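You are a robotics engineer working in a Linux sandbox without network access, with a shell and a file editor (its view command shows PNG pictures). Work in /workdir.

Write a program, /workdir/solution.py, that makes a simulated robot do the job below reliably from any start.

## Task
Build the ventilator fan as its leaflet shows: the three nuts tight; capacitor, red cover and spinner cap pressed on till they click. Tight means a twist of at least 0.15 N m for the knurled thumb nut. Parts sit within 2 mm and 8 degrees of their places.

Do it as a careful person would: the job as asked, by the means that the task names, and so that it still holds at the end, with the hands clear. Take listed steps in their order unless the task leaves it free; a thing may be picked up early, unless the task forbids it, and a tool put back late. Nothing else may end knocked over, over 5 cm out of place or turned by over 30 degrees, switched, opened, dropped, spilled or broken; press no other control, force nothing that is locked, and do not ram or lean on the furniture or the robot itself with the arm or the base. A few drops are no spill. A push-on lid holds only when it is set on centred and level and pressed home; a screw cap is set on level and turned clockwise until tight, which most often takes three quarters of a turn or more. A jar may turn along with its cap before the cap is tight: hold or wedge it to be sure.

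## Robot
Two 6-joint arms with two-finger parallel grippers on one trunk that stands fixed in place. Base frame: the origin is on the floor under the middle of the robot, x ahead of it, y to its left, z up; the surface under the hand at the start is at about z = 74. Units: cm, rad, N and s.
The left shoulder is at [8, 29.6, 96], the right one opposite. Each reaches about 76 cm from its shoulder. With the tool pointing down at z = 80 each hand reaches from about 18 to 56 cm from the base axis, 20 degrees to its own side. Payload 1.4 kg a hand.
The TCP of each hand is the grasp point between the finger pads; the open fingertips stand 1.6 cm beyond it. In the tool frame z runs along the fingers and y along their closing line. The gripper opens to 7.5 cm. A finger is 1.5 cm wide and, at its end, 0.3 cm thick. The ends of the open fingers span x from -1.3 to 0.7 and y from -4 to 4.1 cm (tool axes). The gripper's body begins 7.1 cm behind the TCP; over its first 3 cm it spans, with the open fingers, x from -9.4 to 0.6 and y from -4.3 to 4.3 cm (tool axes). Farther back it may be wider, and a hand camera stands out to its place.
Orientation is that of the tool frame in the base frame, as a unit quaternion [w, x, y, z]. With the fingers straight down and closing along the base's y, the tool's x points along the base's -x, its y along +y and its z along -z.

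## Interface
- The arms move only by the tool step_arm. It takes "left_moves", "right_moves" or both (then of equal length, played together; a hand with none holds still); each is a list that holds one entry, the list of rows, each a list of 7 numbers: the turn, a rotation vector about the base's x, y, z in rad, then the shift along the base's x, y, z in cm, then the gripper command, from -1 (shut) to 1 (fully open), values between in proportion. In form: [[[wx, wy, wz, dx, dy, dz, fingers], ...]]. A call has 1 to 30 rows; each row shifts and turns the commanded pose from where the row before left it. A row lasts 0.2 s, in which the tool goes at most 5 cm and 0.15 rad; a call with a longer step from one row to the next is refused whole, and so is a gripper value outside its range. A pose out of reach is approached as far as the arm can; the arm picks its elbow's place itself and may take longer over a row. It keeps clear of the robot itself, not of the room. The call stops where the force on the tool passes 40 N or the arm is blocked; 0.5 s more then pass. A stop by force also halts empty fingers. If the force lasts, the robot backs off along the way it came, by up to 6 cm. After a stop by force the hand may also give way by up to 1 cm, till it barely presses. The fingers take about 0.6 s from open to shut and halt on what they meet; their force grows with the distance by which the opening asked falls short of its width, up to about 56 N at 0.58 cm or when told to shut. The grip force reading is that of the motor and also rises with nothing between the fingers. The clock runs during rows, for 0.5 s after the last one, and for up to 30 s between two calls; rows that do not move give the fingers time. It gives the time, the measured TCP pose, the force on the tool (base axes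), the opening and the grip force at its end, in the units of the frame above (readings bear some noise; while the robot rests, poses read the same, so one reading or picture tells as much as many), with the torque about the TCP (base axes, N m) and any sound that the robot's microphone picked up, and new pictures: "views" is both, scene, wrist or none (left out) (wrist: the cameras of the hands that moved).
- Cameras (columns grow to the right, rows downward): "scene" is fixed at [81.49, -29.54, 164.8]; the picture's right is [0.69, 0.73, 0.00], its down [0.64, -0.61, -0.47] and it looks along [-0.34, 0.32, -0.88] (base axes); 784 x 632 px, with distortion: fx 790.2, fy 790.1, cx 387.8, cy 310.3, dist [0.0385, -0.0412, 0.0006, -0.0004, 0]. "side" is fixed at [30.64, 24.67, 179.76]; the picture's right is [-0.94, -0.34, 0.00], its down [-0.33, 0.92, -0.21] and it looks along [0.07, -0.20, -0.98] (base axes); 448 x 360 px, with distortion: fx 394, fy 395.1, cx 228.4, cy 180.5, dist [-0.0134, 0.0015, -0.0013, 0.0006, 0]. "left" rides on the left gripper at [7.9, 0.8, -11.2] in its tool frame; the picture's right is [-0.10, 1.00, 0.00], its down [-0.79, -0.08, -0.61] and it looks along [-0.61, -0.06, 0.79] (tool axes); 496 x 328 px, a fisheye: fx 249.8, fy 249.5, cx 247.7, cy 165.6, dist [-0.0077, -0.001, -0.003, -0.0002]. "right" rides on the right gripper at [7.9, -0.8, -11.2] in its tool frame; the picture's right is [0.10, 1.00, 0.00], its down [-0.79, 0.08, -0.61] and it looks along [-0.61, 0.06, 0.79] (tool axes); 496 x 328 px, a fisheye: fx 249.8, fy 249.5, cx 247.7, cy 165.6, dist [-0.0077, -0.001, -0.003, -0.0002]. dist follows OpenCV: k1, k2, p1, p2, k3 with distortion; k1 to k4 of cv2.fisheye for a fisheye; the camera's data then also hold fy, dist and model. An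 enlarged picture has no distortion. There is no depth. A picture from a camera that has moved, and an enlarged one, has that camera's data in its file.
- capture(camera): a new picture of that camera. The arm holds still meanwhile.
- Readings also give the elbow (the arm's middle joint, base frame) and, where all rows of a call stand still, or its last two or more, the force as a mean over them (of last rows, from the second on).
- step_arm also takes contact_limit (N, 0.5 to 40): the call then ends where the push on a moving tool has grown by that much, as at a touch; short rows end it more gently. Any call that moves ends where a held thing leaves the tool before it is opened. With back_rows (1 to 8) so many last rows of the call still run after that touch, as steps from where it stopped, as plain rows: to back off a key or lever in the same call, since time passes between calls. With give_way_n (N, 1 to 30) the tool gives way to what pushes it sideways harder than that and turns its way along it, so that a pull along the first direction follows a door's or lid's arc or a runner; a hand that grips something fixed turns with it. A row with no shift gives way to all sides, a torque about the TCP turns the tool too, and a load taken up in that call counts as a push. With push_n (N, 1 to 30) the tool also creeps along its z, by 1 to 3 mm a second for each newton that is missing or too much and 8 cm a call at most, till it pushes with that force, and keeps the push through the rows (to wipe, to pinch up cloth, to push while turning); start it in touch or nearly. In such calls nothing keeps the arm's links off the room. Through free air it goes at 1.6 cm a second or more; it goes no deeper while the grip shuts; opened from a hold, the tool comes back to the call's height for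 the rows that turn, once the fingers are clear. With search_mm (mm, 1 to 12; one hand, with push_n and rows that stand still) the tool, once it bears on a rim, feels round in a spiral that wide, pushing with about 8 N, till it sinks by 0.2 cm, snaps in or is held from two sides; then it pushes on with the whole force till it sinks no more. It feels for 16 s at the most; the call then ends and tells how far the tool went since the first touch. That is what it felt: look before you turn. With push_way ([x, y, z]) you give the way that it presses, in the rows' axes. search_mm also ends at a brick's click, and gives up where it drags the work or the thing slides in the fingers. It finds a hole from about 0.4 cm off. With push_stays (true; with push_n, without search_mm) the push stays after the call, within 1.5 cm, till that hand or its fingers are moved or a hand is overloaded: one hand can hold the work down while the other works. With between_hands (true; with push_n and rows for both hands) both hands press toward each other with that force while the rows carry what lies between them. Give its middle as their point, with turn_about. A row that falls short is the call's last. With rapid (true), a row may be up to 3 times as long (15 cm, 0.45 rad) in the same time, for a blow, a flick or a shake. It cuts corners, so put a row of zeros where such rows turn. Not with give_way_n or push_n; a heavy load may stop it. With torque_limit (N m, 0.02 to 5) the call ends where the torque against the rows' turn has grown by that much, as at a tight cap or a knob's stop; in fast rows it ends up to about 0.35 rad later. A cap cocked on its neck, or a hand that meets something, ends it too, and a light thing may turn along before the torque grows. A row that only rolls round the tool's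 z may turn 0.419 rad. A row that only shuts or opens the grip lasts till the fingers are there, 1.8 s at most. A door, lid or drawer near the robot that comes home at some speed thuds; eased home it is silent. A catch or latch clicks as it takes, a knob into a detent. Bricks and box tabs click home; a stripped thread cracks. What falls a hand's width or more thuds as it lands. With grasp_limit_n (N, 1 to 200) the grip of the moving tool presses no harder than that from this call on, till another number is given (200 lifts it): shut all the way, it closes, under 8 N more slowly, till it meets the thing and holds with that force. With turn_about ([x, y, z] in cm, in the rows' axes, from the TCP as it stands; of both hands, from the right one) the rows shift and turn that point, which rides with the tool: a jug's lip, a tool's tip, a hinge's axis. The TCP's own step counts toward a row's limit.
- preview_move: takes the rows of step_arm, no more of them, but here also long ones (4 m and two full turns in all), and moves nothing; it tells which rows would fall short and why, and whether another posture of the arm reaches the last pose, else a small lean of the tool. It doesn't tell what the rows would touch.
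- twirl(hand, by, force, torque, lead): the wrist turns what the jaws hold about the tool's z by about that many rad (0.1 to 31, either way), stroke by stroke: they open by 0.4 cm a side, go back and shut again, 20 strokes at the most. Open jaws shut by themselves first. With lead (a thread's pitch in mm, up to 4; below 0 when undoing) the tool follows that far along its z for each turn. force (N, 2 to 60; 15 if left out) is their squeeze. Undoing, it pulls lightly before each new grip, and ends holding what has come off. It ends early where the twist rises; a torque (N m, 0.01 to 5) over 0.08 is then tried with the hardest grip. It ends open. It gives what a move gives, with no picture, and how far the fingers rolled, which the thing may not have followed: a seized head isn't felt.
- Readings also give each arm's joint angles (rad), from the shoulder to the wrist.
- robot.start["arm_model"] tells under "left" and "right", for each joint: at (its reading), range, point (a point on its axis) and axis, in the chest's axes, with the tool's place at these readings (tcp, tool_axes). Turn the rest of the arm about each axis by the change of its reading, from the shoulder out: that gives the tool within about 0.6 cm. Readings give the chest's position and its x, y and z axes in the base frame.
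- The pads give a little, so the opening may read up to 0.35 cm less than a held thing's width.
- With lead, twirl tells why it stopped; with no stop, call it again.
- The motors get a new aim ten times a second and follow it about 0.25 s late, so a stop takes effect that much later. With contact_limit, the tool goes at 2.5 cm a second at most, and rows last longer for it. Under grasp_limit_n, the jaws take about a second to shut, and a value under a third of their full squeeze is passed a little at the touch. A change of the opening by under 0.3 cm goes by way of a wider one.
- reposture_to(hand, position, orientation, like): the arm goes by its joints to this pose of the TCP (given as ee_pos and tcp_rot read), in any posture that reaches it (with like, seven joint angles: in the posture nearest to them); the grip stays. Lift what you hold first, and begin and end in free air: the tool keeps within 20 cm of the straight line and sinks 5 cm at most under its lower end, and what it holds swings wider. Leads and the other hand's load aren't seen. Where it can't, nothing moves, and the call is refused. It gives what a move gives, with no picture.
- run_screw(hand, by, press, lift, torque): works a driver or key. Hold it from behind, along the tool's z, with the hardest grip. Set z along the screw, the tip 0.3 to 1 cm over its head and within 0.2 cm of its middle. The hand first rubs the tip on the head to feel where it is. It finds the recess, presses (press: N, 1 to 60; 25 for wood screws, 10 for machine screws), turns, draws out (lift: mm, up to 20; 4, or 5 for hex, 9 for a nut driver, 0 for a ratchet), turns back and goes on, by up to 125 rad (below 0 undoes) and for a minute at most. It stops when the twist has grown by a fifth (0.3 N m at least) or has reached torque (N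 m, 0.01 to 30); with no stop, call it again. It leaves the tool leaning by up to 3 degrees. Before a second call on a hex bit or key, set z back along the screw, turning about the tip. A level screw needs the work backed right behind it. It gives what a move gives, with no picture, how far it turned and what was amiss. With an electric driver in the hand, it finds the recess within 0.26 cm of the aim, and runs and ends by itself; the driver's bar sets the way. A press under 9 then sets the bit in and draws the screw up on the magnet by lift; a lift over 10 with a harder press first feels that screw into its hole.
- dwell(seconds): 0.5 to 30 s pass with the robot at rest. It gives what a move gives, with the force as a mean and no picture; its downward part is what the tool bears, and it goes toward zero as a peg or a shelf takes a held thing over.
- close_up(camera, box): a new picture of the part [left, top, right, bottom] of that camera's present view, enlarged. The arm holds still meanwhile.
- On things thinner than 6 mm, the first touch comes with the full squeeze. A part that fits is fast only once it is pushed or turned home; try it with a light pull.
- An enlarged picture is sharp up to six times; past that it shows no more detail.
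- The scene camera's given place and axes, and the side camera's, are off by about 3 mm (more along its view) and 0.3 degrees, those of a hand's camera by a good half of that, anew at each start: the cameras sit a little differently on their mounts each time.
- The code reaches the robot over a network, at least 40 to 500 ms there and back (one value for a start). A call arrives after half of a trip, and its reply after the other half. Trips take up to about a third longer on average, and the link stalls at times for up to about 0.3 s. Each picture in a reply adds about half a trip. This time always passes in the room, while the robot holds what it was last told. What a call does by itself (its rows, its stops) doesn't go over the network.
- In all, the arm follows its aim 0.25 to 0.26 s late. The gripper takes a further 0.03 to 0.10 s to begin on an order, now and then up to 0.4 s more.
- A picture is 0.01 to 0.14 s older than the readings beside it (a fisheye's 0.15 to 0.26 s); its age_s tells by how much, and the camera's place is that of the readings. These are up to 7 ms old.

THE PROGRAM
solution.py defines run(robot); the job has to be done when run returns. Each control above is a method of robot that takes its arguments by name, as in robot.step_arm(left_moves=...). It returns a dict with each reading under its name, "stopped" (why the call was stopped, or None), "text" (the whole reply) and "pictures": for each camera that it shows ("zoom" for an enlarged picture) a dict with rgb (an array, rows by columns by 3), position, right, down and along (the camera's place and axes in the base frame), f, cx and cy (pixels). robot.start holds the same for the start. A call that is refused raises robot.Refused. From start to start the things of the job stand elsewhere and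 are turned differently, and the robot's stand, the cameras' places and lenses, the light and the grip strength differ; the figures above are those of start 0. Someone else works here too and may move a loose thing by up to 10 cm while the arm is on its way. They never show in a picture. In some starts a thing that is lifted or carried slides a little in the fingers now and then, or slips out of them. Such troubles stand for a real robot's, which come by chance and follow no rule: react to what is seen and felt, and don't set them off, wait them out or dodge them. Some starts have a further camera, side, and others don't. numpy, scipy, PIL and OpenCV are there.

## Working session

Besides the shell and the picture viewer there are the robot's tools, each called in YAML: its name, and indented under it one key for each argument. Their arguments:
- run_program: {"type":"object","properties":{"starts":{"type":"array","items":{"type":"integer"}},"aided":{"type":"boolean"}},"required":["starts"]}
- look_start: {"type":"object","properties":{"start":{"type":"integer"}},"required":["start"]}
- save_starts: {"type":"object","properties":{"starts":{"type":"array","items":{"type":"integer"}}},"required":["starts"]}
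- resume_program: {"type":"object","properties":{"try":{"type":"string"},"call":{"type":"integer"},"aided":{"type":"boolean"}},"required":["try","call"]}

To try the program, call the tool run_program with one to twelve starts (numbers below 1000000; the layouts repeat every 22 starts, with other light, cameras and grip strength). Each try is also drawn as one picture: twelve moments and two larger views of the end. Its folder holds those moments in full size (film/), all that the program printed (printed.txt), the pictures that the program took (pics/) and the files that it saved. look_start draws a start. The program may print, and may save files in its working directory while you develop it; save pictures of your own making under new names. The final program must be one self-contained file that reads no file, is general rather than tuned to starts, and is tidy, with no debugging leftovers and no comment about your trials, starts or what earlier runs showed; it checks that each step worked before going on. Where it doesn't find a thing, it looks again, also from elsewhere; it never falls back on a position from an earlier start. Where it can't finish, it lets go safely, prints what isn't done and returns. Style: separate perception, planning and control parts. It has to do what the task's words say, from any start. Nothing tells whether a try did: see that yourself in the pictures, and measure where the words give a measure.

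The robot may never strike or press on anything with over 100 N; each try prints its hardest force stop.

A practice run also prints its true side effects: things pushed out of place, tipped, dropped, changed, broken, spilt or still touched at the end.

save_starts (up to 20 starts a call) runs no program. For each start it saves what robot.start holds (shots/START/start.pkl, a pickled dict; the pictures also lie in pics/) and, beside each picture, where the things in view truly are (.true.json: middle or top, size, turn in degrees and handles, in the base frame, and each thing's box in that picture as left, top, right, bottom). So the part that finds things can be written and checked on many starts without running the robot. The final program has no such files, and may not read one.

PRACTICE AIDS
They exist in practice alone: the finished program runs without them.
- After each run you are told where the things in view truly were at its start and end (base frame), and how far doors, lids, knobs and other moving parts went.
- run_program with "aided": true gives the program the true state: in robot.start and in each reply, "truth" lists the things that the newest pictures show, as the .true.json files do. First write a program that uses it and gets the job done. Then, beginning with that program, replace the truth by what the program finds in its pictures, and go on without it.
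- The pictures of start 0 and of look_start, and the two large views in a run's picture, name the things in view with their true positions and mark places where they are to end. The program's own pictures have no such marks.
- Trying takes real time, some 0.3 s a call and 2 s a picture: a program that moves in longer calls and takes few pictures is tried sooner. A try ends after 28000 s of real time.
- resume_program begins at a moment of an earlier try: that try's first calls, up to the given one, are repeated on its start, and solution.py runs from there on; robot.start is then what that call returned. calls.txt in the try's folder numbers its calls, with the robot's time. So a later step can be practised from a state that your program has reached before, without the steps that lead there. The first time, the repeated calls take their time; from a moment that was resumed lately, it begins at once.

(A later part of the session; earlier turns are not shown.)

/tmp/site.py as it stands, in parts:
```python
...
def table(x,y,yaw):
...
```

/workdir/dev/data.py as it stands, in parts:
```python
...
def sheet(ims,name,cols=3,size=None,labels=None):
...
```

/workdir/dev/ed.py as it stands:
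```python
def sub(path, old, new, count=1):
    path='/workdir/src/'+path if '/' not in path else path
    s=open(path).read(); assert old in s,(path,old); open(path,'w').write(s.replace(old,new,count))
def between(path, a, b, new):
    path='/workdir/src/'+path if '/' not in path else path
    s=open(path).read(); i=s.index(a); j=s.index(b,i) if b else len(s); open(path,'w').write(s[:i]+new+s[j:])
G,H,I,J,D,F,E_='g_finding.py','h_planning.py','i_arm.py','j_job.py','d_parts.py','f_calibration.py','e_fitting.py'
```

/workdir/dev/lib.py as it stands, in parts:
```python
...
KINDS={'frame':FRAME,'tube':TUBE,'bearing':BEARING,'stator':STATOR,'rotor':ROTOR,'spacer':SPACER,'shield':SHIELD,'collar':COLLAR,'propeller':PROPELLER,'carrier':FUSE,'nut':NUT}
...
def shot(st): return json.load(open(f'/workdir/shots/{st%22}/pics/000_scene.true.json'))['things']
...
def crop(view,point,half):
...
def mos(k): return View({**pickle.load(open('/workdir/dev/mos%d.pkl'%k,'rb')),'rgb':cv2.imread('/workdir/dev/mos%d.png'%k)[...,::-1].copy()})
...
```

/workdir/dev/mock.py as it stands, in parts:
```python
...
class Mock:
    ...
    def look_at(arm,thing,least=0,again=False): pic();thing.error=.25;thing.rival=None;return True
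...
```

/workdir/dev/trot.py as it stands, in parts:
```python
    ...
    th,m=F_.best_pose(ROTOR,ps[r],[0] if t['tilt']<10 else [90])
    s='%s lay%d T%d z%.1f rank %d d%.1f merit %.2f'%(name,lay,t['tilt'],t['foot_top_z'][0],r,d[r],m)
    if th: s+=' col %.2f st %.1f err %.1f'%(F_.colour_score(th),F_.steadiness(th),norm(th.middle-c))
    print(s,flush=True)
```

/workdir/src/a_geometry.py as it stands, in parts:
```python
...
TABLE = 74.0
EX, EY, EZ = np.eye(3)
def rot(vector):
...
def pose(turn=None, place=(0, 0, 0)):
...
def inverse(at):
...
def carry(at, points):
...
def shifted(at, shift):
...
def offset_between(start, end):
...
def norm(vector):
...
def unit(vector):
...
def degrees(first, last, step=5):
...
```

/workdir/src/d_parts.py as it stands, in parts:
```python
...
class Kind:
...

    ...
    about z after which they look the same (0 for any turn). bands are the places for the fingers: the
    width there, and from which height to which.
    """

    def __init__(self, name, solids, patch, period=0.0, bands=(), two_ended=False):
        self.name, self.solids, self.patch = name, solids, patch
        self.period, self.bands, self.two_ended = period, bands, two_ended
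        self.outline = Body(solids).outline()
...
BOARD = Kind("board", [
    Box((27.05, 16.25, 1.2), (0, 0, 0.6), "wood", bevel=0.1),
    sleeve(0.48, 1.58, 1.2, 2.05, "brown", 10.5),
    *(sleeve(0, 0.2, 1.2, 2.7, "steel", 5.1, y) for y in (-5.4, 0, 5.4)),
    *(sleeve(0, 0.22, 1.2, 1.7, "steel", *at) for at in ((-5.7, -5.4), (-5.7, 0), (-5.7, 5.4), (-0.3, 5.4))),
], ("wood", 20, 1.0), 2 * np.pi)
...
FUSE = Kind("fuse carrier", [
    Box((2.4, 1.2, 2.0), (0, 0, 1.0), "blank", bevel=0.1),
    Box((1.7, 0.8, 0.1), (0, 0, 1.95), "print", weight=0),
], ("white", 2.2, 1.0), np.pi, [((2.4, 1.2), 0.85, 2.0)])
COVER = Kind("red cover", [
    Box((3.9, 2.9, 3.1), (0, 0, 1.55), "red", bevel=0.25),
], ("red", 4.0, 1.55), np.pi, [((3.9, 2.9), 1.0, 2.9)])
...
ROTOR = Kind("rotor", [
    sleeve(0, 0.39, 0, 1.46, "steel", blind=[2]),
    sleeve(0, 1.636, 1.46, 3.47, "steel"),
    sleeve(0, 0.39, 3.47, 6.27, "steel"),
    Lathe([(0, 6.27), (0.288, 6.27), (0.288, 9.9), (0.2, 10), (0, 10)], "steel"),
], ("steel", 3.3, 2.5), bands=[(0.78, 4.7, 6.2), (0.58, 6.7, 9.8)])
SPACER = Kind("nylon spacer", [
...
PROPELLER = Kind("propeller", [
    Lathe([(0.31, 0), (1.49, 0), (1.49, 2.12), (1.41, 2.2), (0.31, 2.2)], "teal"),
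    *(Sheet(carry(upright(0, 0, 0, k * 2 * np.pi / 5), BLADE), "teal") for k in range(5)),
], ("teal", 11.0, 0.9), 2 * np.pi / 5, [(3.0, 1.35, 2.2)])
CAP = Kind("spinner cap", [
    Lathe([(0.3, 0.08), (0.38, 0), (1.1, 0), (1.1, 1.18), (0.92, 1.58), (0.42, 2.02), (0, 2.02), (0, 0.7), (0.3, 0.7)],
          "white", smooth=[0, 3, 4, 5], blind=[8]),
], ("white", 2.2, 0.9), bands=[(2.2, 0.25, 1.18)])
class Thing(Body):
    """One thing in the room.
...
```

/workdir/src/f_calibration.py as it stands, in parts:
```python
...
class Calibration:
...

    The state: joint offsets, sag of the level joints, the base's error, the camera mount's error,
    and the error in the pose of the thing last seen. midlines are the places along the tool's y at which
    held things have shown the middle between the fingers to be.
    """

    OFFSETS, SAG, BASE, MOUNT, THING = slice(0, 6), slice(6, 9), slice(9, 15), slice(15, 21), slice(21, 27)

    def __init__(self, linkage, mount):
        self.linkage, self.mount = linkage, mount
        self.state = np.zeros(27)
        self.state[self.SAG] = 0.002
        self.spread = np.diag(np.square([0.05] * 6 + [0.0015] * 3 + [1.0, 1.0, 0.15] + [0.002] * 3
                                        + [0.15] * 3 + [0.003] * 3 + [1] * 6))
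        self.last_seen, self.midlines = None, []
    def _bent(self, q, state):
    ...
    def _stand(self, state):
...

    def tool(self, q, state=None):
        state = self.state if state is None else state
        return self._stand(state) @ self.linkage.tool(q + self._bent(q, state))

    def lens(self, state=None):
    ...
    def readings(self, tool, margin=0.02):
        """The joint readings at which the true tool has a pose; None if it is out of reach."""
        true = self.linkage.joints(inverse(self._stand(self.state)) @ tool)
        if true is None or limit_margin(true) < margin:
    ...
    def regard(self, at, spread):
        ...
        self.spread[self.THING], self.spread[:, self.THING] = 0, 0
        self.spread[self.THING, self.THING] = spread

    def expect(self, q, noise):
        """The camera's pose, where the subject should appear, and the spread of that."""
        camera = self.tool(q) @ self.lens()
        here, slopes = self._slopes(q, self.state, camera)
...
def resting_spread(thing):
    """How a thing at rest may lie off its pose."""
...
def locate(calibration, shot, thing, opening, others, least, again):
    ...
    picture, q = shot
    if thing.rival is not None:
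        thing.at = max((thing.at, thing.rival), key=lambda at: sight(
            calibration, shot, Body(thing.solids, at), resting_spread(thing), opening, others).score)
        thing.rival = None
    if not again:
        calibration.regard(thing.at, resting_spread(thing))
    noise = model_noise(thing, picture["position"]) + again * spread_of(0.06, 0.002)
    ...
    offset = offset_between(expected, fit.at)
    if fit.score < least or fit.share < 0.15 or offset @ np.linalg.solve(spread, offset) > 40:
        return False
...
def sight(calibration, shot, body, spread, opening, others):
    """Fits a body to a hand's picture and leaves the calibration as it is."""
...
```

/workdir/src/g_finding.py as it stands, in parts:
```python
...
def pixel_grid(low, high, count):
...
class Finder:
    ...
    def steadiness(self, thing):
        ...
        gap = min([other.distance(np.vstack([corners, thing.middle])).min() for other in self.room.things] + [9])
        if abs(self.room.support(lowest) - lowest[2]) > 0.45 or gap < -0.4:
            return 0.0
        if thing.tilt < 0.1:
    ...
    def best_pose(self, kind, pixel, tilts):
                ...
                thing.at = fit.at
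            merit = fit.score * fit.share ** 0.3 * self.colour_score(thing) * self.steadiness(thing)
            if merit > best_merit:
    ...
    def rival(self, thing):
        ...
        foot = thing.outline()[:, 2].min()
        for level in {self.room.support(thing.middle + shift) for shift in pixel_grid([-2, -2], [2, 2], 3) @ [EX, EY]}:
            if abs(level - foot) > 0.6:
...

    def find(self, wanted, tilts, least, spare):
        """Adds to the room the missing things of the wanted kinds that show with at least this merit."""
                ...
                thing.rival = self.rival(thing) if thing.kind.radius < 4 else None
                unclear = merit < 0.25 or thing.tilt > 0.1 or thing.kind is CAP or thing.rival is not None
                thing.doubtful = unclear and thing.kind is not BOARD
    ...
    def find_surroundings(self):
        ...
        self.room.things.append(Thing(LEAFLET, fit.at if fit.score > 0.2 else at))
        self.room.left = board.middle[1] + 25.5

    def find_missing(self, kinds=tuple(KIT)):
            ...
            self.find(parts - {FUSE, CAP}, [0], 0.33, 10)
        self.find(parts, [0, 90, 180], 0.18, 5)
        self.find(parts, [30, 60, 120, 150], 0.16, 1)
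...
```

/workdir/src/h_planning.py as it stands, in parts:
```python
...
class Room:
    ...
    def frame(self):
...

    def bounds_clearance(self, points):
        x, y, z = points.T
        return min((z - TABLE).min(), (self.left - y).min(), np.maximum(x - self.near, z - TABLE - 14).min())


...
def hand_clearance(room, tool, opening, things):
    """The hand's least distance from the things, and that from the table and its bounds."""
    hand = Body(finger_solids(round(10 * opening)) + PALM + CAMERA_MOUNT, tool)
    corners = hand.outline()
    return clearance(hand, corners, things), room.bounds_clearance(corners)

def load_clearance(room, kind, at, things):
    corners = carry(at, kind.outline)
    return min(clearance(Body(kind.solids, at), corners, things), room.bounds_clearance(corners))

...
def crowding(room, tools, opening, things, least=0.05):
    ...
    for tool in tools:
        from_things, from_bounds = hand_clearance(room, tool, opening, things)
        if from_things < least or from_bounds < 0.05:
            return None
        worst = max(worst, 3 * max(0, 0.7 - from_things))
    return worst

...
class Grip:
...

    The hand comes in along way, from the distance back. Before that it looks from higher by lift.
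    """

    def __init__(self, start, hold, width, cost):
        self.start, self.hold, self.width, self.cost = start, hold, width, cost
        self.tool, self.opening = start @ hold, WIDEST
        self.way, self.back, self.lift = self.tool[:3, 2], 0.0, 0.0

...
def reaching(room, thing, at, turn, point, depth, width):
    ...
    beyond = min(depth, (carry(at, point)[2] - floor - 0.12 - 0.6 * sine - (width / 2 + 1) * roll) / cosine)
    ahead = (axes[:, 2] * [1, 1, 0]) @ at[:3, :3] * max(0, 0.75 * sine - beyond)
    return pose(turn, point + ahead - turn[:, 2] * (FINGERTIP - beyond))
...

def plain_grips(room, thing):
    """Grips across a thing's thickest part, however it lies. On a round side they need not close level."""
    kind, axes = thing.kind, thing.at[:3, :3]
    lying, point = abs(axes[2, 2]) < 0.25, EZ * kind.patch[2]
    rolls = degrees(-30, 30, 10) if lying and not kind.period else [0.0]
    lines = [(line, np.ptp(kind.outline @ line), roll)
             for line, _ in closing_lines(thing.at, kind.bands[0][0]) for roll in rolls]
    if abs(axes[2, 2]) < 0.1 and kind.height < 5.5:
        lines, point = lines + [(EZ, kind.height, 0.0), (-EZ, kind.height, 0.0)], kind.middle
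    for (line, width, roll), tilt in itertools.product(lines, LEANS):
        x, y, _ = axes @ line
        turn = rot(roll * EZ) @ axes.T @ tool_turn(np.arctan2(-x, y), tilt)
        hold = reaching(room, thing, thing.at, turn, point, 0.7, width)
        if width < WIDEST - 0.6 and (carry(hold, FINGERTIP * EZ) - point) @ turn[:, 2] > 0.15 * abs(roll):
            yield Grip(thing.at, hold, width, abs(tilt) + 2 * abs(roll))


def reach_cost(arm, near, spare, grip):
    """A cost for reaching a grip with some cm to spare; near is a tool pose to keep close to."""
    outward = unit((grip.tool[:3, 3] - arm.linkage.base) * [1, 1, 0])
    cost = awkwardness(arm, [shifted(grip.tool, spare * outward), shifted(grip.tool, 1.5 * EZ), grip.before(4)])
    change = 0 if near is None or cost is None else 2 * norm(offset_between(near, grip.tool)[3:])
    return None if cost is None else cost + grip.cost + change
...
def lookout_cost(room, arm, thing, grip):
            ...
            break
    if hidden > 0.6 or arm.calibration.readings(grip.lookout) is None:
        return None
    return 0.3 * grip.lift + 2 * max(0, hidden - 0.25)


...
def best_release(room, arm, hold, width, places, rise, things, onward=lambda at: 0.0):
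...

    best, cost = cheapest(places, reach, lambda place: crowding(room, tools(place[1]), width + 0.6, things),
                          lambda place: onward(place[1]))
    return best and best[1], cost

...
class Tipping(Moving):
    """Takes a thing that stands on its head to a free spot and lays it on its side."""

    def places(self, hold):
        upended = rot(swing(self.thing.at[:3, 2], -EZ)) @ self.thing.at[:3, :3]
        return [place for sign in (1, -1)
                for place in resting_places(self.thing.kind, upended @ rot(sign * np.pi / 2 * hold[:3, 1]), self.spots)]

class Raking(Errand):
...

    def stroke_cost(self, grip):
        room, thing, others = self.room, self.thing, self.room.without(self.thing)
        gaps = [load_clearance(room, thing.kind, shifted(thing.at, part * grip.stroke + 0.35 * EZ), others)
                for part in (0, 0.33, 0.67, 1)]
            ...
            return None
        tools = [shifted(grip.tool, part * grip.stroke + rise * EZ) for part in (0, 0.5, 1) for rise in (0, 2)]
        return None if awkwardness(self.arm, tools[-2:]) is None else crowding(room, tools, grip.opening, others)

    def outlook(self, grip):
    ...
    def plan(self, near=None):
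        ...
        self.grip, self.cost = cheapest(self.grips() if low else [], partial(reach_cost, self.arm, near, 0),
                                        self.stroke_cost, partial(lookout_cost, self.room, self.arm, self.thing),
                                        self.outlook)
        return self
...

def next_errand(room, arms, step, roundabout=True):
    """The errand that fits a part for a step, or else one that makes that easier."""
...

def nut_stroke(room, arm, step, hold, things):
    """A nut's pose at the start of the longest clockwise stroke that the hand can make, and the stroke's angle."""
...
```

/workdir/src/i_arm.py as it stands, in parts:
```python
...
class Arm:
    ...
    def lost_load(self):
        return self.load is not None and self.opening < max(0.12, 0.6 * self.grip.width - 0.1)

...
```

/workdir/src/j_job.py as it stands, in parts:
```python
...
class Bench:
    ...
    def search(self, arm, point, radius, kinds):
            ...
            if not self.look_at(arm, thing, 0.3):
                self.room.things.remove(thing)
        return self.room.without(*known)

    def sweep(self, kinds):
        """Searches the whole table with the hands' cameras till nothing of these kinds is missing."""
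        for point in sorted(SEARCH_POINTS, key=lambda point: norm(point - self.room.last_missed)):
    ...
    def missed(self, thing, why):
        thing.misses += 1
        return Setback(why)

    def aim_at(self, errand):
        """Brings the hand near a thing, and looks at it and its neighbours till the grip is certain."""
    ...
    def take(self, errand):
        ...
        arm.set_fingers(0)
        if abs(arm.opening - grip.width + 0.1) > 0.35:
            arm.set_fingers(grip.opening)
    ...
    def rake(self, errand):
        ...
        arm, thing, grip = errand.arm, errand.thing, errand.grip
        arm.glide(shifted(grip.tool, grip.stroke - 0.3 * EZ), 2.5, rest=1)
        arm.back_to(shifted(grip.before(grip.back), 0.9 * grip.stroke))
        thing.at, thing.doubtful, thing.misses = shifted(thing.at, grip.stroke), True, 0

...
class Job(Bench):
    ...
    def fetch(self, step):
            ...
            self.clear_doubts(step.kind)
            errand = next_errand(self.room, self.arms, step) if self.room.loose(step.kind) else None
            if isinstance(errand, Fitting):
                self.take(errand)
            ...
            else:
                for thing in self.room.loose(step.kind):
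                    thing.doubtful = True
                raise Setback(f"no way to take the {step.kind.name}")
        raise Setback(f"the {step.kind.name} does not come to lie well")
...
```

View /workdir/v/see.jpg

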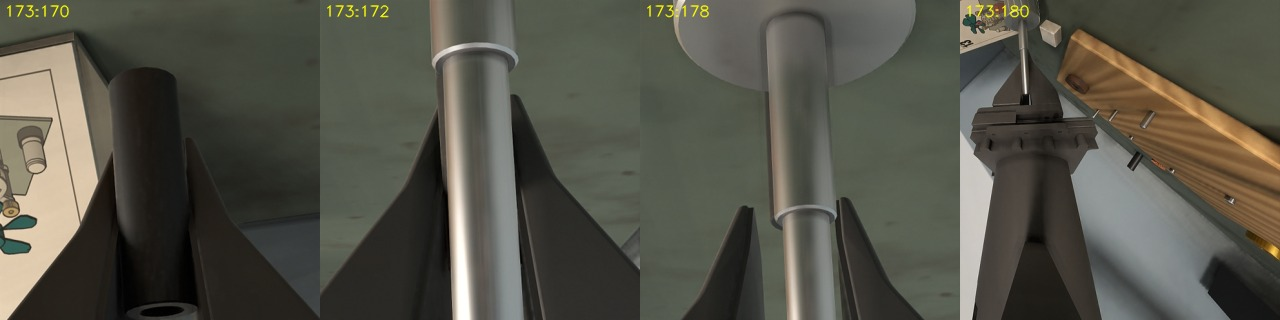

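```bash
cd /workdir; rm -rf src_v4; cp -r src src_v4; python - <<'E'
exec(open('dev/ed.py').read())
# contrast
sub(D,'''    width there, and from which height to which.
    """

    def __init__(self, name, solids, patch, period=0.0, bands=(), two_ended=False):
        self.name, self.solids, self.patch = name, solids, patch
''','''    width there, and from which height to which. contrast is under 1 where its edges show faintly.
    """

    def __init__(self, name, solids, patch, period=0.0, bands=(), two_ended=False, contrast=1.0):
        self.name, self.solids, self.patch, self.contrast = name, solids, patch, contrast
''')
sub(D,"bands=[(0.78, 4.7, 6.2), (0.58, 6.7, 9.8)])","bands=[(0.78, 4.7, 6.2), (0.58, 6.7, 9.8)], contrast=0.7)")
sub(G,"merit = fit.score * fit.share ** 0.3 * self","merit = fit.score / kind.contrast * fit.share ** 0.3 * self")
sub(F,"if fit.score < least or fit.share","if fit.score < least * thing.kind.contrast or fit.share")
sub(G,"thing.kind is CAP or thing.rival","thing.kind in (CAP, ROTOR) or thing.rival")
# rival
sub(G,'''        if abs(self.room.support(lowest) - lowest[2]) > 0.45 or gap < -0.4:
''','''        if min(abs(level - lowest[2]) for level in self.room.levels(lowest, 0.3)) > 0.45 or gap < -0.4:
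''')
between(G,"        for level in {self.room.support(thing.middle + shift)","    def find(",'''        for level in self.room.levels(thing.middle, 2):
            middle = self.view.at_height(self.view.project(thing.middle), thing.middle[2] + level - foot)
            other = Thing(thing.kind, shifted(thing.at, middle - thing.middle))
            if abs(level - foot) > 0.6 and self.steadiness(other):
                return other.at
        return None

''')
sub(H,'''    def bounds_clearance(self, points):
        x, y, z = points.T
        return min((z - TABLE).min(), (self.left - y).min(), np.maximum(x - self.near, z - TABLE - 14).min())
''','''    def levels(self, place, within):
        return {self.support(place + within * shift) for shift in pixel_grid([-1, -1], [1, 1], 3) @ [EX, EY]}

    def bounds_clearance(self, points):
        """How far some points stay from the wall, and from the table and the robot's stand."""
        x, y, z = points.T
        return (self.left - y).min(), min((z - TABLE).min(), np.maximum(x - self.near, z - TABLE - 14).min())
''')
sub(H,'''"""The hand's least distance from the things, and that from the table and its bounds."""''','''"""The hand's least distances from the things, from the wall and from the table."""''')
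sub(H,"return clearance(hand, corners, things), room.bounds_clearance(corners)","return clearance(hand, corners, things), *room.bounds_clearance(corners)")
sub(H,"corners, things), room.bounds_clearance(corners))","corners, things), *room.bounds_clearance(corners))")
sub(H,'''        from_things, from_bounds = hand_clearance(room, tool, opening, things)
        if from_things < least or from_bounds < 0.05:
            return None
        worst = max(worst, 3 * max(0, 0.7 - from_things))
''','''        from_things, from_wall, from_table = hand_clearance(room, tool, opening, things)
        if from_things < least or min(from_wall, from_table) < 0.05:
            return None
        worst = max(worst, 3 * (0.7 - from_things), 2.5 * (1.4 - from_wall))
''')
sub(G,"self.room.left = board.middle[1] + 25.5","self.room.left = board.middle[1] + 26.3")
between(F,"    if thing.rival is not None:\n","    if not again:",'''    if thing.rival is not None:
        def misfit(at):
            seen = sight(calibration, shot, Body(thing.solids, at), resting_spread(thing), opening, others)
            return norm(offset_between(at, seen.at)[:3]) - 6 * seen.score
        thing.at, thing.rival = min((thing.at, thing.rival), key=misfit), None
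''')
# far state
sub(F,'''    The state: joint offsets, sag of the level joints, the base's error, the camera mount's error,
    and the error in the pose of the thing last seen. midlines are the places along the tool's y at which
    held things have shown the middle between the fingers to be.
''','''    The state: joint offsets, sag of the level joints, the base's error, the camera mount's error, an error
    in height that only the stretched arm has and that changes from look to look, and the error in the pose
    of the thing last seen. midlines are the places along the tool's y at which held things have shown the
    middle between the fingers to be.
''')
sub(F,"OFFSETS, SAG, BASE, MOUNT, THING = slice(0, 6), slice(6, 9), slice(9, 15), slice(15, 21), slice(21, 27)","OFFSETS, SAG, BASE, MOUNT, FAR, THING = slice(0, 6), slice(6, 9), slice(9, 15), slice(15, 21), 21, slice(22, 28)")
sub(F,"np.zeros(27)","np.zeros(28)")
sub(F,"[0.003] * 3 + [1] * 6","[0.003] * 3 + [0.35] + [1] * 6")
sub(F,'''    def tool(self, q, state=None):
        state = self.state if state is None else state
        return self._stand(state) @ self.linkage.tool(q + self._bent(q, state))
''','''    def _lift(self, tool, state):
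        return EZ * state[self.FAR] * max(0, norm((tool[:3, 3] - self.linkage.base)[:2]) - 47) / 15

    def tool(self, q, state=None):
        state = self.state if state is None else state
        tool = self._stand(state) @ self.linkage.tool(q + self._bent(q, state))
        return shifted(tool, self._lift(tool, state))
''')
sub(F,"inverse(self._stand(self.state)) @ tool)","inverse(self._stand(self.state)) @ shifted(tool, -self._lift(tool, self.state)))")
sub(F,'''        self.spread[self.THING, self.THING] = spread
''','''        self.spread[self.THING, self.THING] = spread
        for values in (self.state, self.spread, self.spread.T):
            values[self.FAR] *= 0.95
        self.spread[self.FAR, self.FAR] += 0.11 ** 2
''')
# reaching bias
sub(H,"* max(0, 0.75 * sine - beyond)","* (max(0, 0.75 * sine - beyond) + 0.2)")
# way out
sub(H,'''    best, cost = cheapest(places, reach, lambda place: crowding(room, tools(place[1]), width + 0.6, things),
                          lambda place: onward(place[1]))
''','''    def room_for(place):
        way_back = [backed_off(place[1] @ hold, back) for back in (2.5, 5, 7.5) if (place[1] @ hold)[2, 2] > -0.99]
        return crowding(room, tools(place[1]) + way_back, width + 0.6, things)

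    best, cost = cheapest(places, reach, room_for, lambda place: onward(place[1]))
''')
sub(H,'''    if hidden > 0.6 or arm.calibration.readings(grip.lookout) is None:
        return None
    return 0.3 * grip.lift + 2 * max(0, hidden - 0.25)
''','''    cost = crowding(room, [grip.before(grip.back), grip.lookout], grip.opening, room.without(thing), 0.3)
    if cost is None or hidden > 0.6 or arm.calibration.readings(grip.lookout) is None:
        return None
    return cost + 0.3 * grip.lift + 2 * max(0, hidden - 0.25)
''')
# twisted grips
sub(H,'''    The hand comes in along way, from the distance back. Before that it looks from higher by lift.
    """

    def __init__(self, start, hold, width, cost):
        self.start, self.hold, self.width, self.cost = start, hold, width, cost
''','''    The hand comes in along way, from the distance back. Before that it looks from higher by lift.
    Where the fingers meet the thing askew, they may shut farther than its width by slack.
    """

    def __init__(self, start, hold, width, cost, slack=0.0):
        self.start, self.hold, self.width, self.cost, self.slack = start, hold, width, cost, slack
''')
between(H,"def plain_grips(","def reach_cost",'''def plain_grips(room, thing):
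    """Grips across a thing's thickest part, however it lies.

    On a round side the fingers need not close level, and on a box not quite square to its sides.
    """
    kind, axes = thing.kind, thing.at[:3, :3]
    lying, box, point = abs(axes[2, 2]) < 0.25, kind in (FUSE, COVER), EZ * kind.patch[2]
    rolls = degrees(-30, 30, 10) if lying and not kind.period else [0.0]
    lines = [(line, roll) for line, _ in closing_lines(thing.at, kind.bands[0][0]) for roll in rolls]
    if abs(axes[2, 2]) < 0.1 and kind.height < 5.5:
        lines, point = lines + [(EZ, 0.0), (-EZ, 0.0)], kind.middle
    for (square, roll), skew, tilt in itertools.product(lines, degrees(-30, 30, 10) if box else [0.0], LEANS):
        line = rot(skew * axes[2]) @ square
        width, (x, y, _) = np.ptp(kind.outline @ line), axes @ line
        turn = rot(roll * EZ) @ axes.T @ tool_turn(np.arctan2(-x, y), tilt)
        hold = reaching(room, thing, thing.at, turn, point, 0.7, width)
        if width < WIDEST - 0.6 and (carry(hold, FINGERTIP * EZ) - point) @ turn[:, 2] > 0.15 * abs(roll):
            slack = width - np.ptp(kind.outline @ square)
            yield Grip(thing.at, hold, width, abs(tilt) + 2 * abs(roll) + 4 * abs(skew), slack)


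''')
sub(H,'''and lays it on its side."""

''','''and lays it on its side."""

    def grips(self):
        return (grip for grip in super().grips() if grip.slack < 0.01)

''')
sub(J,"if abs(arm.opening - grip.width + 0.1) > 0.35:","if not -0.45 - grip.slack < arm.opening - grip.width < 0.25:")
sub(J,'''        thing.misses += 1
        self.look_at_load(arm)
''','''        thing.misses += 1
        if not isinstance(errand, Moving):
            self.look_at_load(arm)
''')
sub(I,"max(0.12, 0.6 * self.grip.width - 0.1)","max(0.12, 0.6 * (self.grip.width - self.grip.slack) - 0.1)")
# raking
sub(H,'''    def stroke_cost(self, grip):
        room, thing, others = self.room, self.thing, self.room.without(self.thing)
''','''    def run_up_cost(self, grip):
        """A cost for how much farther back the fingers must come down to clear the thing."""
        for distance in np.arange(0, 2.5, 0.3):
            tool = shifted(grip.tool, -distance * unit(grip.stroke))
            if hand_clearance(self.room, tool, grip.opening, [self.thing])[0] > 0.3:
                grip.tool, grip.end = tool, shifted(grip.tool, grip.stroke - 0.5 * distance * unit(grip.stroke))
                return distance
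        return None

    def stroke_cost(self, grip):
        room, thing, others = self.room, self.thing, self.room.without(self.thing)
''')
sub(H,'''        tools = [shifted(grip.tool, part * grip.stroke + rise * EZ) for part in (0, 0.5, 1) for rise in (0, 2)]
        return None if awkwardness(self.arm, tools[-2:]) is None else crowding(room, tools, grip.opening, others)
''','''        tools = [shifted(tool, rise * EZ) for tool in (grip.tool, (grip.tool + grip.end) / 2, grip.end) for rise in (0, 2)]
        return None if awkwardness(self.arm, tools) is None else crowding(room, tools, grip.opening, others)
''')
sub(H,'''                                        self.stroke_cost, partial(lookout_cost, self.room, self.arm, self.thing),
                                        self.outlook)''','''                                        self.run_up_cost, self.stroke_cost,
                                        partial(lookout_cost, self.room, self.arm, self.thing), self.outlook)''')
sub(J,'''        arm.glide(shifted(grip.tool, grip.stroke - 0.3 * EZ), 2.5, rest=1)
        arm.back_to(shifted(grip.before(grip.back), 0.9 * grip.stroke))
''','''        arm.glide(shifted(grip.end, -0.3 * EZ), 2.5, rest=1)
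        arm.back_to(shifted(grip.end, grip.back * EZ - 0.1 * grip.stroke))
''')
# roundabout
between(H,"def next_errand(","def nut_stroke",'''def next_errand(room, arms, step):
    """The errand that fits a part for a step, or else one that brings it to lie better."""
    if not (things := room.loose(step.kind)):
        return None
    hold = pose(DOWN, EZ * (step.kind.bands[0][2] + FINGERTIP - 0.4))
    takers = [arm for arm in arms if Fitting(room, arm, things[0], step).release(hold, 2.0)[0] is not None] or arms
    ways = [ways_on(room, arm, thing, step, takers) for arm in arms for thing in things]
    return first_feasible(*([way[k] for way in ways if k < len(way)] for k in range(4)))


def raking_errand(room, arms, step):
    return first_feasible([Raking(room, arm, thing, arms) for arm in arms for thing in room.loose(step.kind)])


def roundabout_errand(room, arms, step):
    """For a part that cannot be taken: an errand that drags it, or removes a neighbour that is in the way."""
    things = room.loose(step.kind)
    gaps = {other: min(norm(other.middle - thing.middle) for thing in things) - other.kind.radius
            for other in room.loose() if things and other not in things}
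    for planner in (next_errand, raking_errand):
        if errand := planner(room, arms, step):
            return errand
        obstacles = sorted((other for other in gaps if gaps[other] < 16), key=gaps.get)[:5]
        if not planner(room.cleared_of(*obstacles), arms, step):
            continue
        for other in obstacles[::-1]:
            rest = [obstacle for obstacle in obstacles if obstacle is not other]
            if rest and planner(room.cleared_of(*rest), arms, step):
                obstacles = rest
        for other in obstacles:
            if errand := removal(room, arms, other, [Thing(PROPELLER, pose(None, other.middle))]):
                return errand
    return None


''')
sub(J,'''            errand = next_errand(self.room, self.arms, step) if self.room.loose(step.kind) else None
''','''            if not (errand := next_errand(self.room, self.arms, step)):
                for thing in self.room.loose(step.kind):
                    self.reconsider(thing)
                errand = roundabout_errand(self.room, self.arms, step)
''')
sub(J,'''                for thing in self.room.loose(step.kind):
                    thing.doubtful = True
                raise Setback(f"no way to take''','''                raise Setback(f"no way to take''')
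sub(J,'''            self.room.things.remove(thing)
            found = self.search(''','''            self.room.things.remove(thing)
            for board in self.room.of_kind(BOARD):
                if abs(footprint_distance(board, thing.middle[None])) < thing.kind.radius + 2:
                    self.look_at(arm, board)
            found = self.search(''')
E
cat dev/mock.py; cat dev/plan1.py
```

```text
exec(open('/workdir/dev/lib.py').read())
import traceback
if os.environ.get("TRACE"): exec(open("/workdir/dev/trace.py").read())
KN={k.name:k for k in KIT+[LEAFLET]}
class Mock:
    class Refused(Exception): pass
    def __init__(s,k):
        s.start=pickle.load(open(f'/workdir/shots/{k}/start.pkl','rb'));s.t=0;s.calls=0;s.pics=0;s.worst=[]
        s.L={h:Linkage(h,s.start['chest position']) for h in SIDES};s.q={h:np.delete(s.start[h+'_joint angles'],2) for h in SIDES};s.cmd={h:s.L[h].tool(s.q[h]) for h in SIDES};s.w={h:7.5 for h in SIDES};s.job=None;s.want=0;s.stop=False;s.ctx=''
    def step_arm(s,**k):
        h='left' if 'left_moves' in k else 'right';rows=k[h+'_moves'][0];assert 1<=len(rows)<=30;m=3 if k.get('rapid') else 1;arm=[a for a in s.job.arms if a.side==h][0]
        stopped=None
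        if 'torque_limit' in k and s.fitter.turns>6.1: rows=rows[:2];stopped='torque'
        for r in rows:
            r=np.array(r);assert norm(r[:3])<=.15*m+1e-9 and norm(r[3:6])<=5*m,(r,s.ctx)
            s.cmd[h]=nudged(s.cmd[h],np.r_[r[3:6],r[:3]]);q=s.L[h].joints(s.cmd[h])
            if q is None or limit_margin(q)<-.01: s.worst.append('LIMIT %s %s'%(s.ctx,q))
            if q is not None: s.q[h]=q
            s.w[h]=(r[6]+1)/2*7.5 if r[6]>-1 else s.want-.1
            if s.travelling:
                c=min(hand_clearance(s.job.room,arm.calibration.tool(s.q[h]),min(s.w[h],7.5),s.job.room.without(arm.load)))
                if c<0:
                    tl=arm.calibration.tool(s.q[h]);who=[t.kind.name for t in s.job.room.without(arm.load) if hand_clearance(s.job.room,tl,min(s.w[h],7.5),[t])[0]<0]
                    s.worst.append('HIT %s %s %s %.1f %s w%.1f'%(s.ctx[:4],h[0],who,c,tl[:3,3].round(0),s.w[h]))
        s.t+=len(rows)*.2+.8;s.calls+=1
        return {'t':s.t,'stopped':stopped,'text':'heard: snap' if k.get('push_n',0)>10 else '',h+'_joint angles':np.insert(s.q[h],2,0),h+'_gripper_width':s.w[h],h+'_ee_pos':s.cmd[h][:3,3],h+'_mean force':np.zeros(3),h+'_wrist_torque':np.zeros(3)}
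    travelling=False
def layout(k):
    k=int(k)
    if os.path.exists(f'/workdir/dev/found{k}.pkl'): T=[Thing(KN[n],at) for n,at in pickle.load(open(f'/workdir/dev/found{k}.pkl','rb'))]
    return T
def simulate(k,verbose):
    R=Mock(k);job=Job(R);R.job=job;log=[];t0=time.process_time()
    def pic(n=1): R.pics+=n;R.t+=.6*n
    def look_at(arm,thing,least=0,again=False): pic();thing.error=.25;thing.rival=None;return True
    def survey():
        [job.fold(a,a.out_of_view) for a in job.arms];pic(10)
        if not job.room.things: job.room.things=layout(k);job.room.left=job.room.of_kind(BOARD)[0].middle[1]+25.5
    job.look_at=look_at;job.survey=survey;job.look_at_load=lambda arm:(job.in_view(arm),pic());job.sight=lambda arm,t,s:(pic(),Fit(t.at,.5,1,s))[1];job.sweep=lambda k:None
    job.reconsider=lambda t:setattr(t,'doubtful',False)
    take=job.take
    def take2(e):
        R.ctx=e.thing.kind.name;aim=job.aim_at
        def aim2(e): r=aim(e);R.want=e.grip.width;return r
        job.aim_at=aim2
        try: take(e)
        finally: job.aim_at=aim
        log.append('%s%s%s'%({'Fitting':'','Errand':'UP:','Moving':'MOVE:','Tipping':'TIP:','Siting':'SITE:'}[type(e).__name__],e.thing.kind.name.split()[-1][:3],e.arm.side[0].upper())+('%d'%np.degrees(angle_between(e.grip.tool[:3,2],-EZ)) if e.grip.tool[2,2]>-.99 else '')+('(%.1f)'%e.cost if e.cost>3.5 else '')+(str(e.site[:2,3].round(0)) if isinstance(e,Siting) else ''))
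    job.take=take2
    rake=job.rake
    def rake2(e): rake(e);log.append('RAKE:%s%s%d%s'%(e.thing.kind.name.split()[-1][:3],e.arm.side[0].upper(),np.degrees(angle_between(e.grip.tool[:3,2],-EZ)),e.grip.stroke.round(0)))
    job.rake=rake2
    trav=job.travel
    def trav2(arm,tool):
        R.travelling=True
        try: trav(arm,tool)
        finally: R.travelling=False
    job.travel=trav2
    so=Fitter.screw_on
    def so2(f):
        R.fitter=f;c=R.calls;r=so(f);log.append('[%d]'%(R.calls-c));return r
    Fitter.screw_on=so2
    have=[t.kind for t in layout(k)];skip=[]
    for st in job.steps:
        if st.kind in have: have.remove(st.kind)
        else: skip.append(st)
    job.steps=[s for s in job.steps if s not in skip]
    if any(s.kind is ROTOR for s in skip): job.steps=[s for s in job.steps if not s.on_shaft]
    if os.environ.get('STEPS'): job.steps=job.steps[:int(os.environ['STEPS'])]
    att=job.attempt;job.attempt=lambda w,*a,tries=0:att(w,*a,tries=2)
    undone=job.build();Fitter.screw_on=so
    print(k,'t%d calls %d pics %d cpu %d'%(R.t,R.calls,R.pics,time.process_time()-t0),'UNDONE %s'%undone[:1] if undone else '',' '.join(log),list(dict.fromkeys(w[:70] for w in R.worst))[:4] or '',flush=True)
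if __name__=='__main__':
    for k in sys.argv[1:]:
        try: simulate(int(k),0)
        except Exception: print(k,traceback.format_exc()[-900:])
exec(open('/workdir/dev/mock.py').read().split("if __name__")[0])
def setup(k):
    R=Mock(k);job=Job(R);R.job=job;job.room.things=layout(k);job.room.left=job.room.of_kind(BOARD)[0].middle[1]+25.5
    job.room.frame.at=upright(33,0,74,yaw_of(job.room.frame.at));return job
def tell(e,t0=None):
    print(type(e).__name__,e.arm.side,e.thing.kind.name,e.thing.middle.round(1),'cost %.1f'%e.cost,'tilt %d'%np.degrees(angle_between(e.grip.tool[:3,2],-EZ)) if e.grip else '', '%.1fs'%(time.process_time()-t0) if t0 else '',flush=True)
if __name__=='__main__':
    job=setup(int(sys.argv[1]));room=job.room;step=[s for s in job.steps if sys.argv[2] in s.kind.name][0]
    for th in room.loose(step.kind):
      for arm in job.arms:
        for e in ways_on(room,arm,th,step,job.arms)+[Raking(room,arm,th,job.arms)]:
            t0=time.process_time();tell(e.plan(),t0)
```

```bash
cd /workdir; export OPENBLAS_NUM_THREADS=1; sed -i 's/+25\.5/+26.3/' dev/mock.py dev/plan1.py; (python dev/tfind.py 0 2 4 6 8 10 12 14 16 18 > /tmp/a0.txt 2>&1 & python dev/tfind.py 1 3 5 7 9 11 13 15 17 19 > /tmp/a1.txt 2>&1; wait); cat /tmp/a0.txt /tmp/a1.txt | sort -k1,1n | cut -c1-330; python dev/plan1.py 19 fuse
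```

```text
0 7s missing [] cap 0.47?[61. 35.]
1 7s missing ['bearing'] cap 0.45?[44. 18.]
2 7s missing ['capacitor'] cap 0.66?[63.  6.]
3 10s missing [] capac 0.42? T90[51. 28.] | cap 0.37?[36. 21.] | tube 0.33? T89[45. 38.] | rotor 0.32? T89[61. 32.]
4 7s missing ['tube'] cap 0.47?[46. 30.]
5 7s missing [] cap 0.61?[68. 24.]
6 6s missing [] cap 0.27?[58. 12.]
7 6s missing [] cap 0.63?[ 59. -16.]
8 6s missing [] cap 0.58?[32. 16.]
9 6s missing [] cap 0.51?[33. -3.]
10 6s missing [] cap 0.69?[69. 31.] | carri 0.42? T177 BAD [ 0.2  0.8 -0.1] true [54.9, 31.4, 75.2] T90
11 5s missing [] cap 0.50?[52. 27.] | carri 0.49? T89[68. 10.]
12 7s missing [] cap 0.58?[42. 21.] | capac 0.47? T89[69. 26.]
13 9s missing [] capac 0.18? T89[48. 37.] | cap 0.26? T103[ 78. -49.]
14 6s missing ['bearing'] cap 0.64?[48. -5.]
15 6s missing ['spinner cap'] carri 0.34? T89[56. 27.]
16 5s missing ['collar'] cap 0.56?[41. 15.]
17 7s missing ['bearing'] cap 0.58?[70. 22.] | nut 0.19? T90 BAD [0.1 0.  0.1] true [38.4, 24.3, 75.0] T55
18 7s missing ['tube'] cap 0.73?[35. 21.] | tube 0.28? T90[58.  7.]
19 9s missing ['tube', 'tube'] space 0.40? BAD [-0.7 -0.1 -1.2] true [39.4, 8.6, 75.7] T0 | cap 0.37?[35. -3.] | carri 0.25? T90[69.  9.]
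Fitting left fuse carrier [69.2  9.1 74.5] cost inf  0.0s
Errand left fuse carrier [69.2  9.1 74.5] cost inf  0.0s
Moving left fuse carrier [69.2  9.1 74.5] cost 3.1 tilt 45 0.2s
Raking left fuse carrier [69.2  9.1 74.5] cost 9.0 tilt 54 3.0s
Fitting right fuse carrier [69.2  9.1 74.5] cost inf  0.0s
Errand right fuse carrier [69.2  9.1 74.5] cost inf  0.0s
Moving right fuse carrier [69.2  9.1 74.5] cost inf  0.0s
Raking right fuse carrier [69.2  9.1 74.5] cost inf  0.4s
```

```bash
cd /workdir; export OPENBLAS_NUM_THREADS=1; cat > /tmp/s.py <<'E'
exec(open('/workdir/dev/tfind.py').read().split("if __name__")[0])
ims=[];labs=[]
for k,name in ((4,'tube'),(19,'tube'),(18,'tube'),(17,'bearing'),(1,'bearing'),(14,'bearing'),(16,'collar')):
    v=mos(k);room=Room();F_=Finder(v,room);F_.find_missing();T=shot(k);off=(room.frame.middle-T[0]['centre'])*[1,1,0];K=KINDS[name]
    for t in T:
        if name in t['name'].split()[-1]:
            c=np.array(t['centre'])+off
            if min([norm(x.middle-c) for x in room.of_kind(K)]+[9])<1.5: continue
            ps=F_.patches(K,40);want=v.project(c);d=[norm(p-want)/F_.scale for p in ps]+[99];r=int(np.argmin(d))
            th,m=F_.best_pose(K,want,[0,90])
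            print(k,name,c,t['tilt'],'rank',r,'d%.1f'%d[r],'merit %.2f'%m,th and 'col %.2f'%F_.colour_score(th),'hue',F_.sample(F_.hues,want[None]),'expl',F_.explained(want,K),'ontable',F_.on_table(want,K.patch[1]))
            ims.append(crop(v,c,6).rgb);labs.append('%d %s'%(k,name))
sheet(ims,'a',4,300,labs)
E
python /tmp/s.py
```

```text
4 tube [ 45.02 -17.87  76.  ] 0 rank 6 d0.3 merit 0.32 col 0.48 hue [[-1.43 -0.   -0.05]] expl False ontable True
19 tube [64.31 17.23 77.2 ] 0 rank 6 d1.9 merit 0.25 col 0.57 hue [[-1.11  0.15 -0.06]] expl False ontable True
19 tube [50.81  7.63 77.2 ] 0 rank 4 d1.5 merit 0.32 col 0.57 hue [[-1.01  0.23 -0.23]] expl False ontable True
18 tube [41.51 27.65 74.6 ] 90 rank 1 d0.1 merit 0.16 col 0.65 hue [[-0.38  0.06  0.11]] expl False ontable True
17 bearing [46.9  24.29 75.1 ] 47 rank 1 d15.0 merit 0.09 col 0.46 hue [[0.94 0.12 0.07]] expl False ontable True
1 bearing [47.31 27.37 75.2 ] 59 rank 3 d0.2 merit 0.00 None hue [[ 0.01  0.27 -0.16]] expl False ontable True
14 bearing [76.68 11.75 74.4 ] 0 rank 0 d13.5 merit 0.16 col 0.99 hue [[0.96 0.13 0.03]] expl True ontable True
16 collar [51.24 11.39 75.6 ] 0 rank 0 d0.1 merit 0.18 col 0.30 hue [[ 0.16  0.42 -0.44]] expl False ontable True
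```

View /workdir/v/a.jpg

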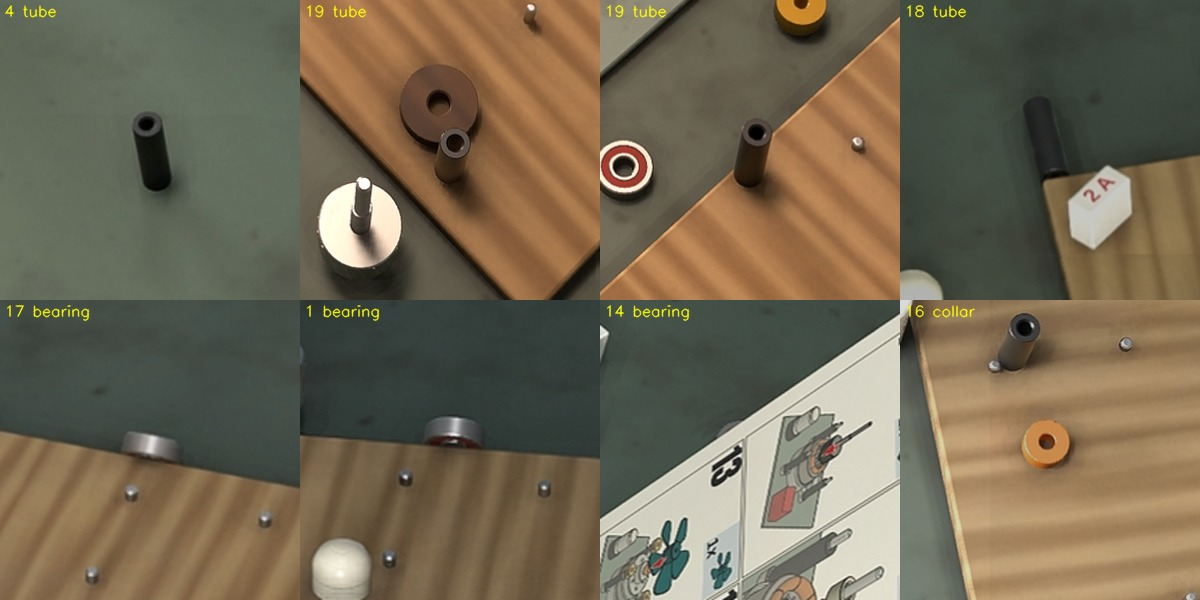

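```bash
cd /workdir; export OPENBLAS_NUM_THREADS=1; python - <<'E'
exec(open('dev/ed.py').read())
sub(G,"self.find(parts, [0, 90, 180], 0.18, 5)","self.find(parts, [0, 90, 180], 0.18, 5 if self.hiding else 9)")
E
(python dev/tfind.py 0 2 4 6 8 10 12 14 16 18 > /tmp/a0.txt 2>&1 & python dev/tfind.py 1 3 5 7 9 11 13 15 17 19 > /tmp/a1.txt 2>&1; wait); cat /tmp/a0.txt /tmp/a1.txt | sort -k1,1n | cut -c1-230 | grep -E "BAD|missing \['"; (timeout 460 python dev/mock.py 0 2 4 6 8 10 12 14 16 18 > /tmp/a0.txt 2>&1 & timeout 460 python dev/mock.py 1 3 5 7 9 11 13 15 17 19 > /tmp/a1.txt 2>&1; wait); cat /tmp/a0.txt /tmp/a1.txt | cut -c1-520
```

```text
1 7s missing ['bearing'] cap 0.45?[44. 18.]
10 8s missing [] cap 0.69?[69. 31.] | carri 0.42? T177 BAD [ 0.2  0.8 -0.1] true [54.9, 31.4, 75.2] T90
14 7s missing ['bearing'] cap 0.64?[48. -5.]
15 7s missing ['spinner cap'] carri 0.34? T89[56. 27.]
16 6s missing ['collar'] cap 0.56?[41. 15.]
17 9s missing ['bearing'] cap 0.58?[70. 22.] | nut 0.19? T90 BAD [0.1 0.  0.1] true [38.4, 24.3, 75.0] T55
18 9s missing ['tube'] cap 0.73?[35. 21.] | tube 0.28? T90[58.  7.]
19 10s missing [] space 0.40? BAD [-0.7 -0.1 -1.2] true [39.4, 8.6, 75.7] T0 | cap 0.37?[35. -3.] | carri 0.25? T90[69.  9.]
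0 t1154 calls 496 pics 174 cpu 24  SITE:fraL[37.  0.] capL carR covR tubL tubL tubL beaL staR rotL34 spaL beaL shiR nutL [41] nutL [41] UP:nutL39 nutL [46] colL UP:proR50 proR UP:capL30(3.9) capL 
2 t1392 calls 620 pics 205 cpu 38  UP:beaL SITE:fraR9[33. -8.] MOVE:capL43(4.9) UP:capR55 capR UP:carR34(4.3) carR covR tubR tubL UP:tubL19 tubL beaL staR rotL UP:spaL44 spaL beaL shiR nutL [87] nutL [42] nutL [44] UP:colL19 colL UP:proR40 proR UP:capL34 capR ['LIMIT capacitor [-0.62  1.09  1.05  1.55  1.33  0.36]']
4 t1165 calls 503 pics 173 cpu 24  SITE:fraL[35. -4.] UP:capL19 capL carL covR tubR tubR tubR beaL staR rotL44 spaR beaL UP:shiR20 shiR nutR [41] nutL [49] nutL [44] colL UP:proR39 proR capL 
6 t1176 calls 506 pics 176 cpu 23  SITE:fraL[33.  0.] capL carL covR tubR tubL UP:tubL34 tubL beaL staR rotL29 spaL UP:beaL40 beaL shiR nutL [43] nutL [41] UP:nutL19 nutL [42] colL UP:proR25 proR capL(3.8) 
8 t1260 calls 559 pics 192 cpu 31  SITE:fraR[37. -4.] UP:capR19 capR UP:carL20 carL covR tubL tubL tubL beaR UP:staR staR rotL UP:spaL45 spaL beaL shiR nutL [50] nutR [51] UP:nutL29 nutL [43] UP:colL25 colL UP:proR40 proR capL 
1 t1200 calls 512 pics 176 cpu 28  UP:capR UP:nutL SITE:fraR[33.  0.] capR carL UP:covR45 covR tubL tubL UP:tubL20 tubL UP:beaL44 beaL staR rotL spaR shiR nutL [41] nutL [43] nutR [42] colL UP:proR45 proR capL 
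3 t1356 calls 594 pics 204 cpu 32  UP:nutR SITE:fraR[33.  0.] MOVE:capL UP:capL55 capL carL covR tubL UP:tubR19 tubR UP:tubL34 tubL beaL staR MOVE:rotL9 rotL54 UP:spaR19 spaR beaL UP:shiR20 shiR nutL [41] nutR [41] UP:nutL39 nutL [43] UP:colR49 colR UP:proR40 proR capL ['LIMIT capacitor [-0.12  1.12  1.03  1.58  1.64 -0.1 ]', 'LIMIT capacitor [-0.12  1.13  0.98  1.62  1.64 -0.1 ]', 'LIMIT capacitor [-0.12  1.09  1.04  1.6   1.64 -0.1 ]']
5 t1297 calls 565 pics 199 cpu 34  UP:beaR SITE:fraR[33.  0.] UP:capL44 capL UP:carL20 carL covR tubL UP:tubL29 tubL UP:tubL44 tubL beaL staR rotL spaL beaR UP:shiR35 shiR nutR [42] nutL [41] nutL [43] UP:colL24 colL UP:proR50 proR UP:capL34 capL 
7 t1213 calls 529 pics 182 cpu 28  UP:beaR SITE:fraR[33.  0.] capL UP:carL30 carL covR tubL tubL tubL beaL staR rotL spaL beaR UP:shiR20 shiR nutL [41] nutL [41] UP:nutL34 nutL [44] colL UP:proR45 proR UP:capR20 capR 
9 t1318 calls 571 pics 196 cpu 36  UP:nutR UP:beaL UP:capR SITE:fraR[33.  0.] UP:capL29 capL UP:carR55 carR covR tubL UP:tubR54 tubR UP:tubL39 tubL beaL staR rotL spaR beaL shiR nutR [42] nutL [41] UP:nutL39 nutL [43] colL UP:proR40 proR capR 
11 t1236 calls 532 pics 183 cpu 32  UP:beaR SITE:fraR[33. -4.] capL MOVE:carL44(4.4) UP:carR34 carR covR tubL tubL UP:tubL29 tubL beaR staR rotL spaR beaL shiR nutL [41] nutL [41] UP:nutL39 nutL [43] colL UP:proR40 proR capL 
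Setback: no way to take the spinner cap.
Setback: no way to take the spinner cap.
13 t1369 calls 621 pics 211 cpu 46 UNDONE ['spinner cap'] UP:tubR UP:beaR SITE:fraR[31.  4.] MOVE:capL24(6.5) UP:capL34 capL UP:carL19 carL UP:covR29 covR tubR tubL UP:tubL24 tubL beaR UP:staR staR rotR UP:spaL34 spaL UP:beaL54 beaL shiR nutL [77] nutL [41] UP:nutR34 nutR [41] colL UP:proR40 proR 
15 t1256 calls 554 pics 186 cpu 54  UP:nutR SITE:fraR[35. -4.] UP:capL45 capL MOVE:carL29(7.0) UP:carR54 carR covR tubL tubL UP:tubL25 tubL beaL staR rotL spaL beaL UP:shiR30 shiR nutR [57] nutL [41] UP:nutL40 nutL [44] colL UP:proR45 proR 
17 t1208 calls 522 pics 182 cpu 29  UP:tubR SITE:fraR[33.  0.] capL UP:carL34(3.5) carL covR tubR tubL tubL beaL(3.9) staR rotL19 spaL shiR nutL [41] nutL [41] MOVE:nutL14 UP:nutL35 nutL [43] UP:colL35 colL UP:proR40 proR UP:capL39 capL 
19 t1315 calls 578 pics 199 cpu 40  UP:tubL UP:capR SITE:fraR[33. -4.] UP:capR34 capR MOVE:carL45(4.2) UP:carL55(5.2) carL UP:covR10 covR tubL tubL UP:tubL30 tubL beaR staR rotL40 UP:spaL19 spaL beaL UP:shiR25 shiR nutL [43] nutR [42] nutL [41] colL UP:proR39 proR capR 
```

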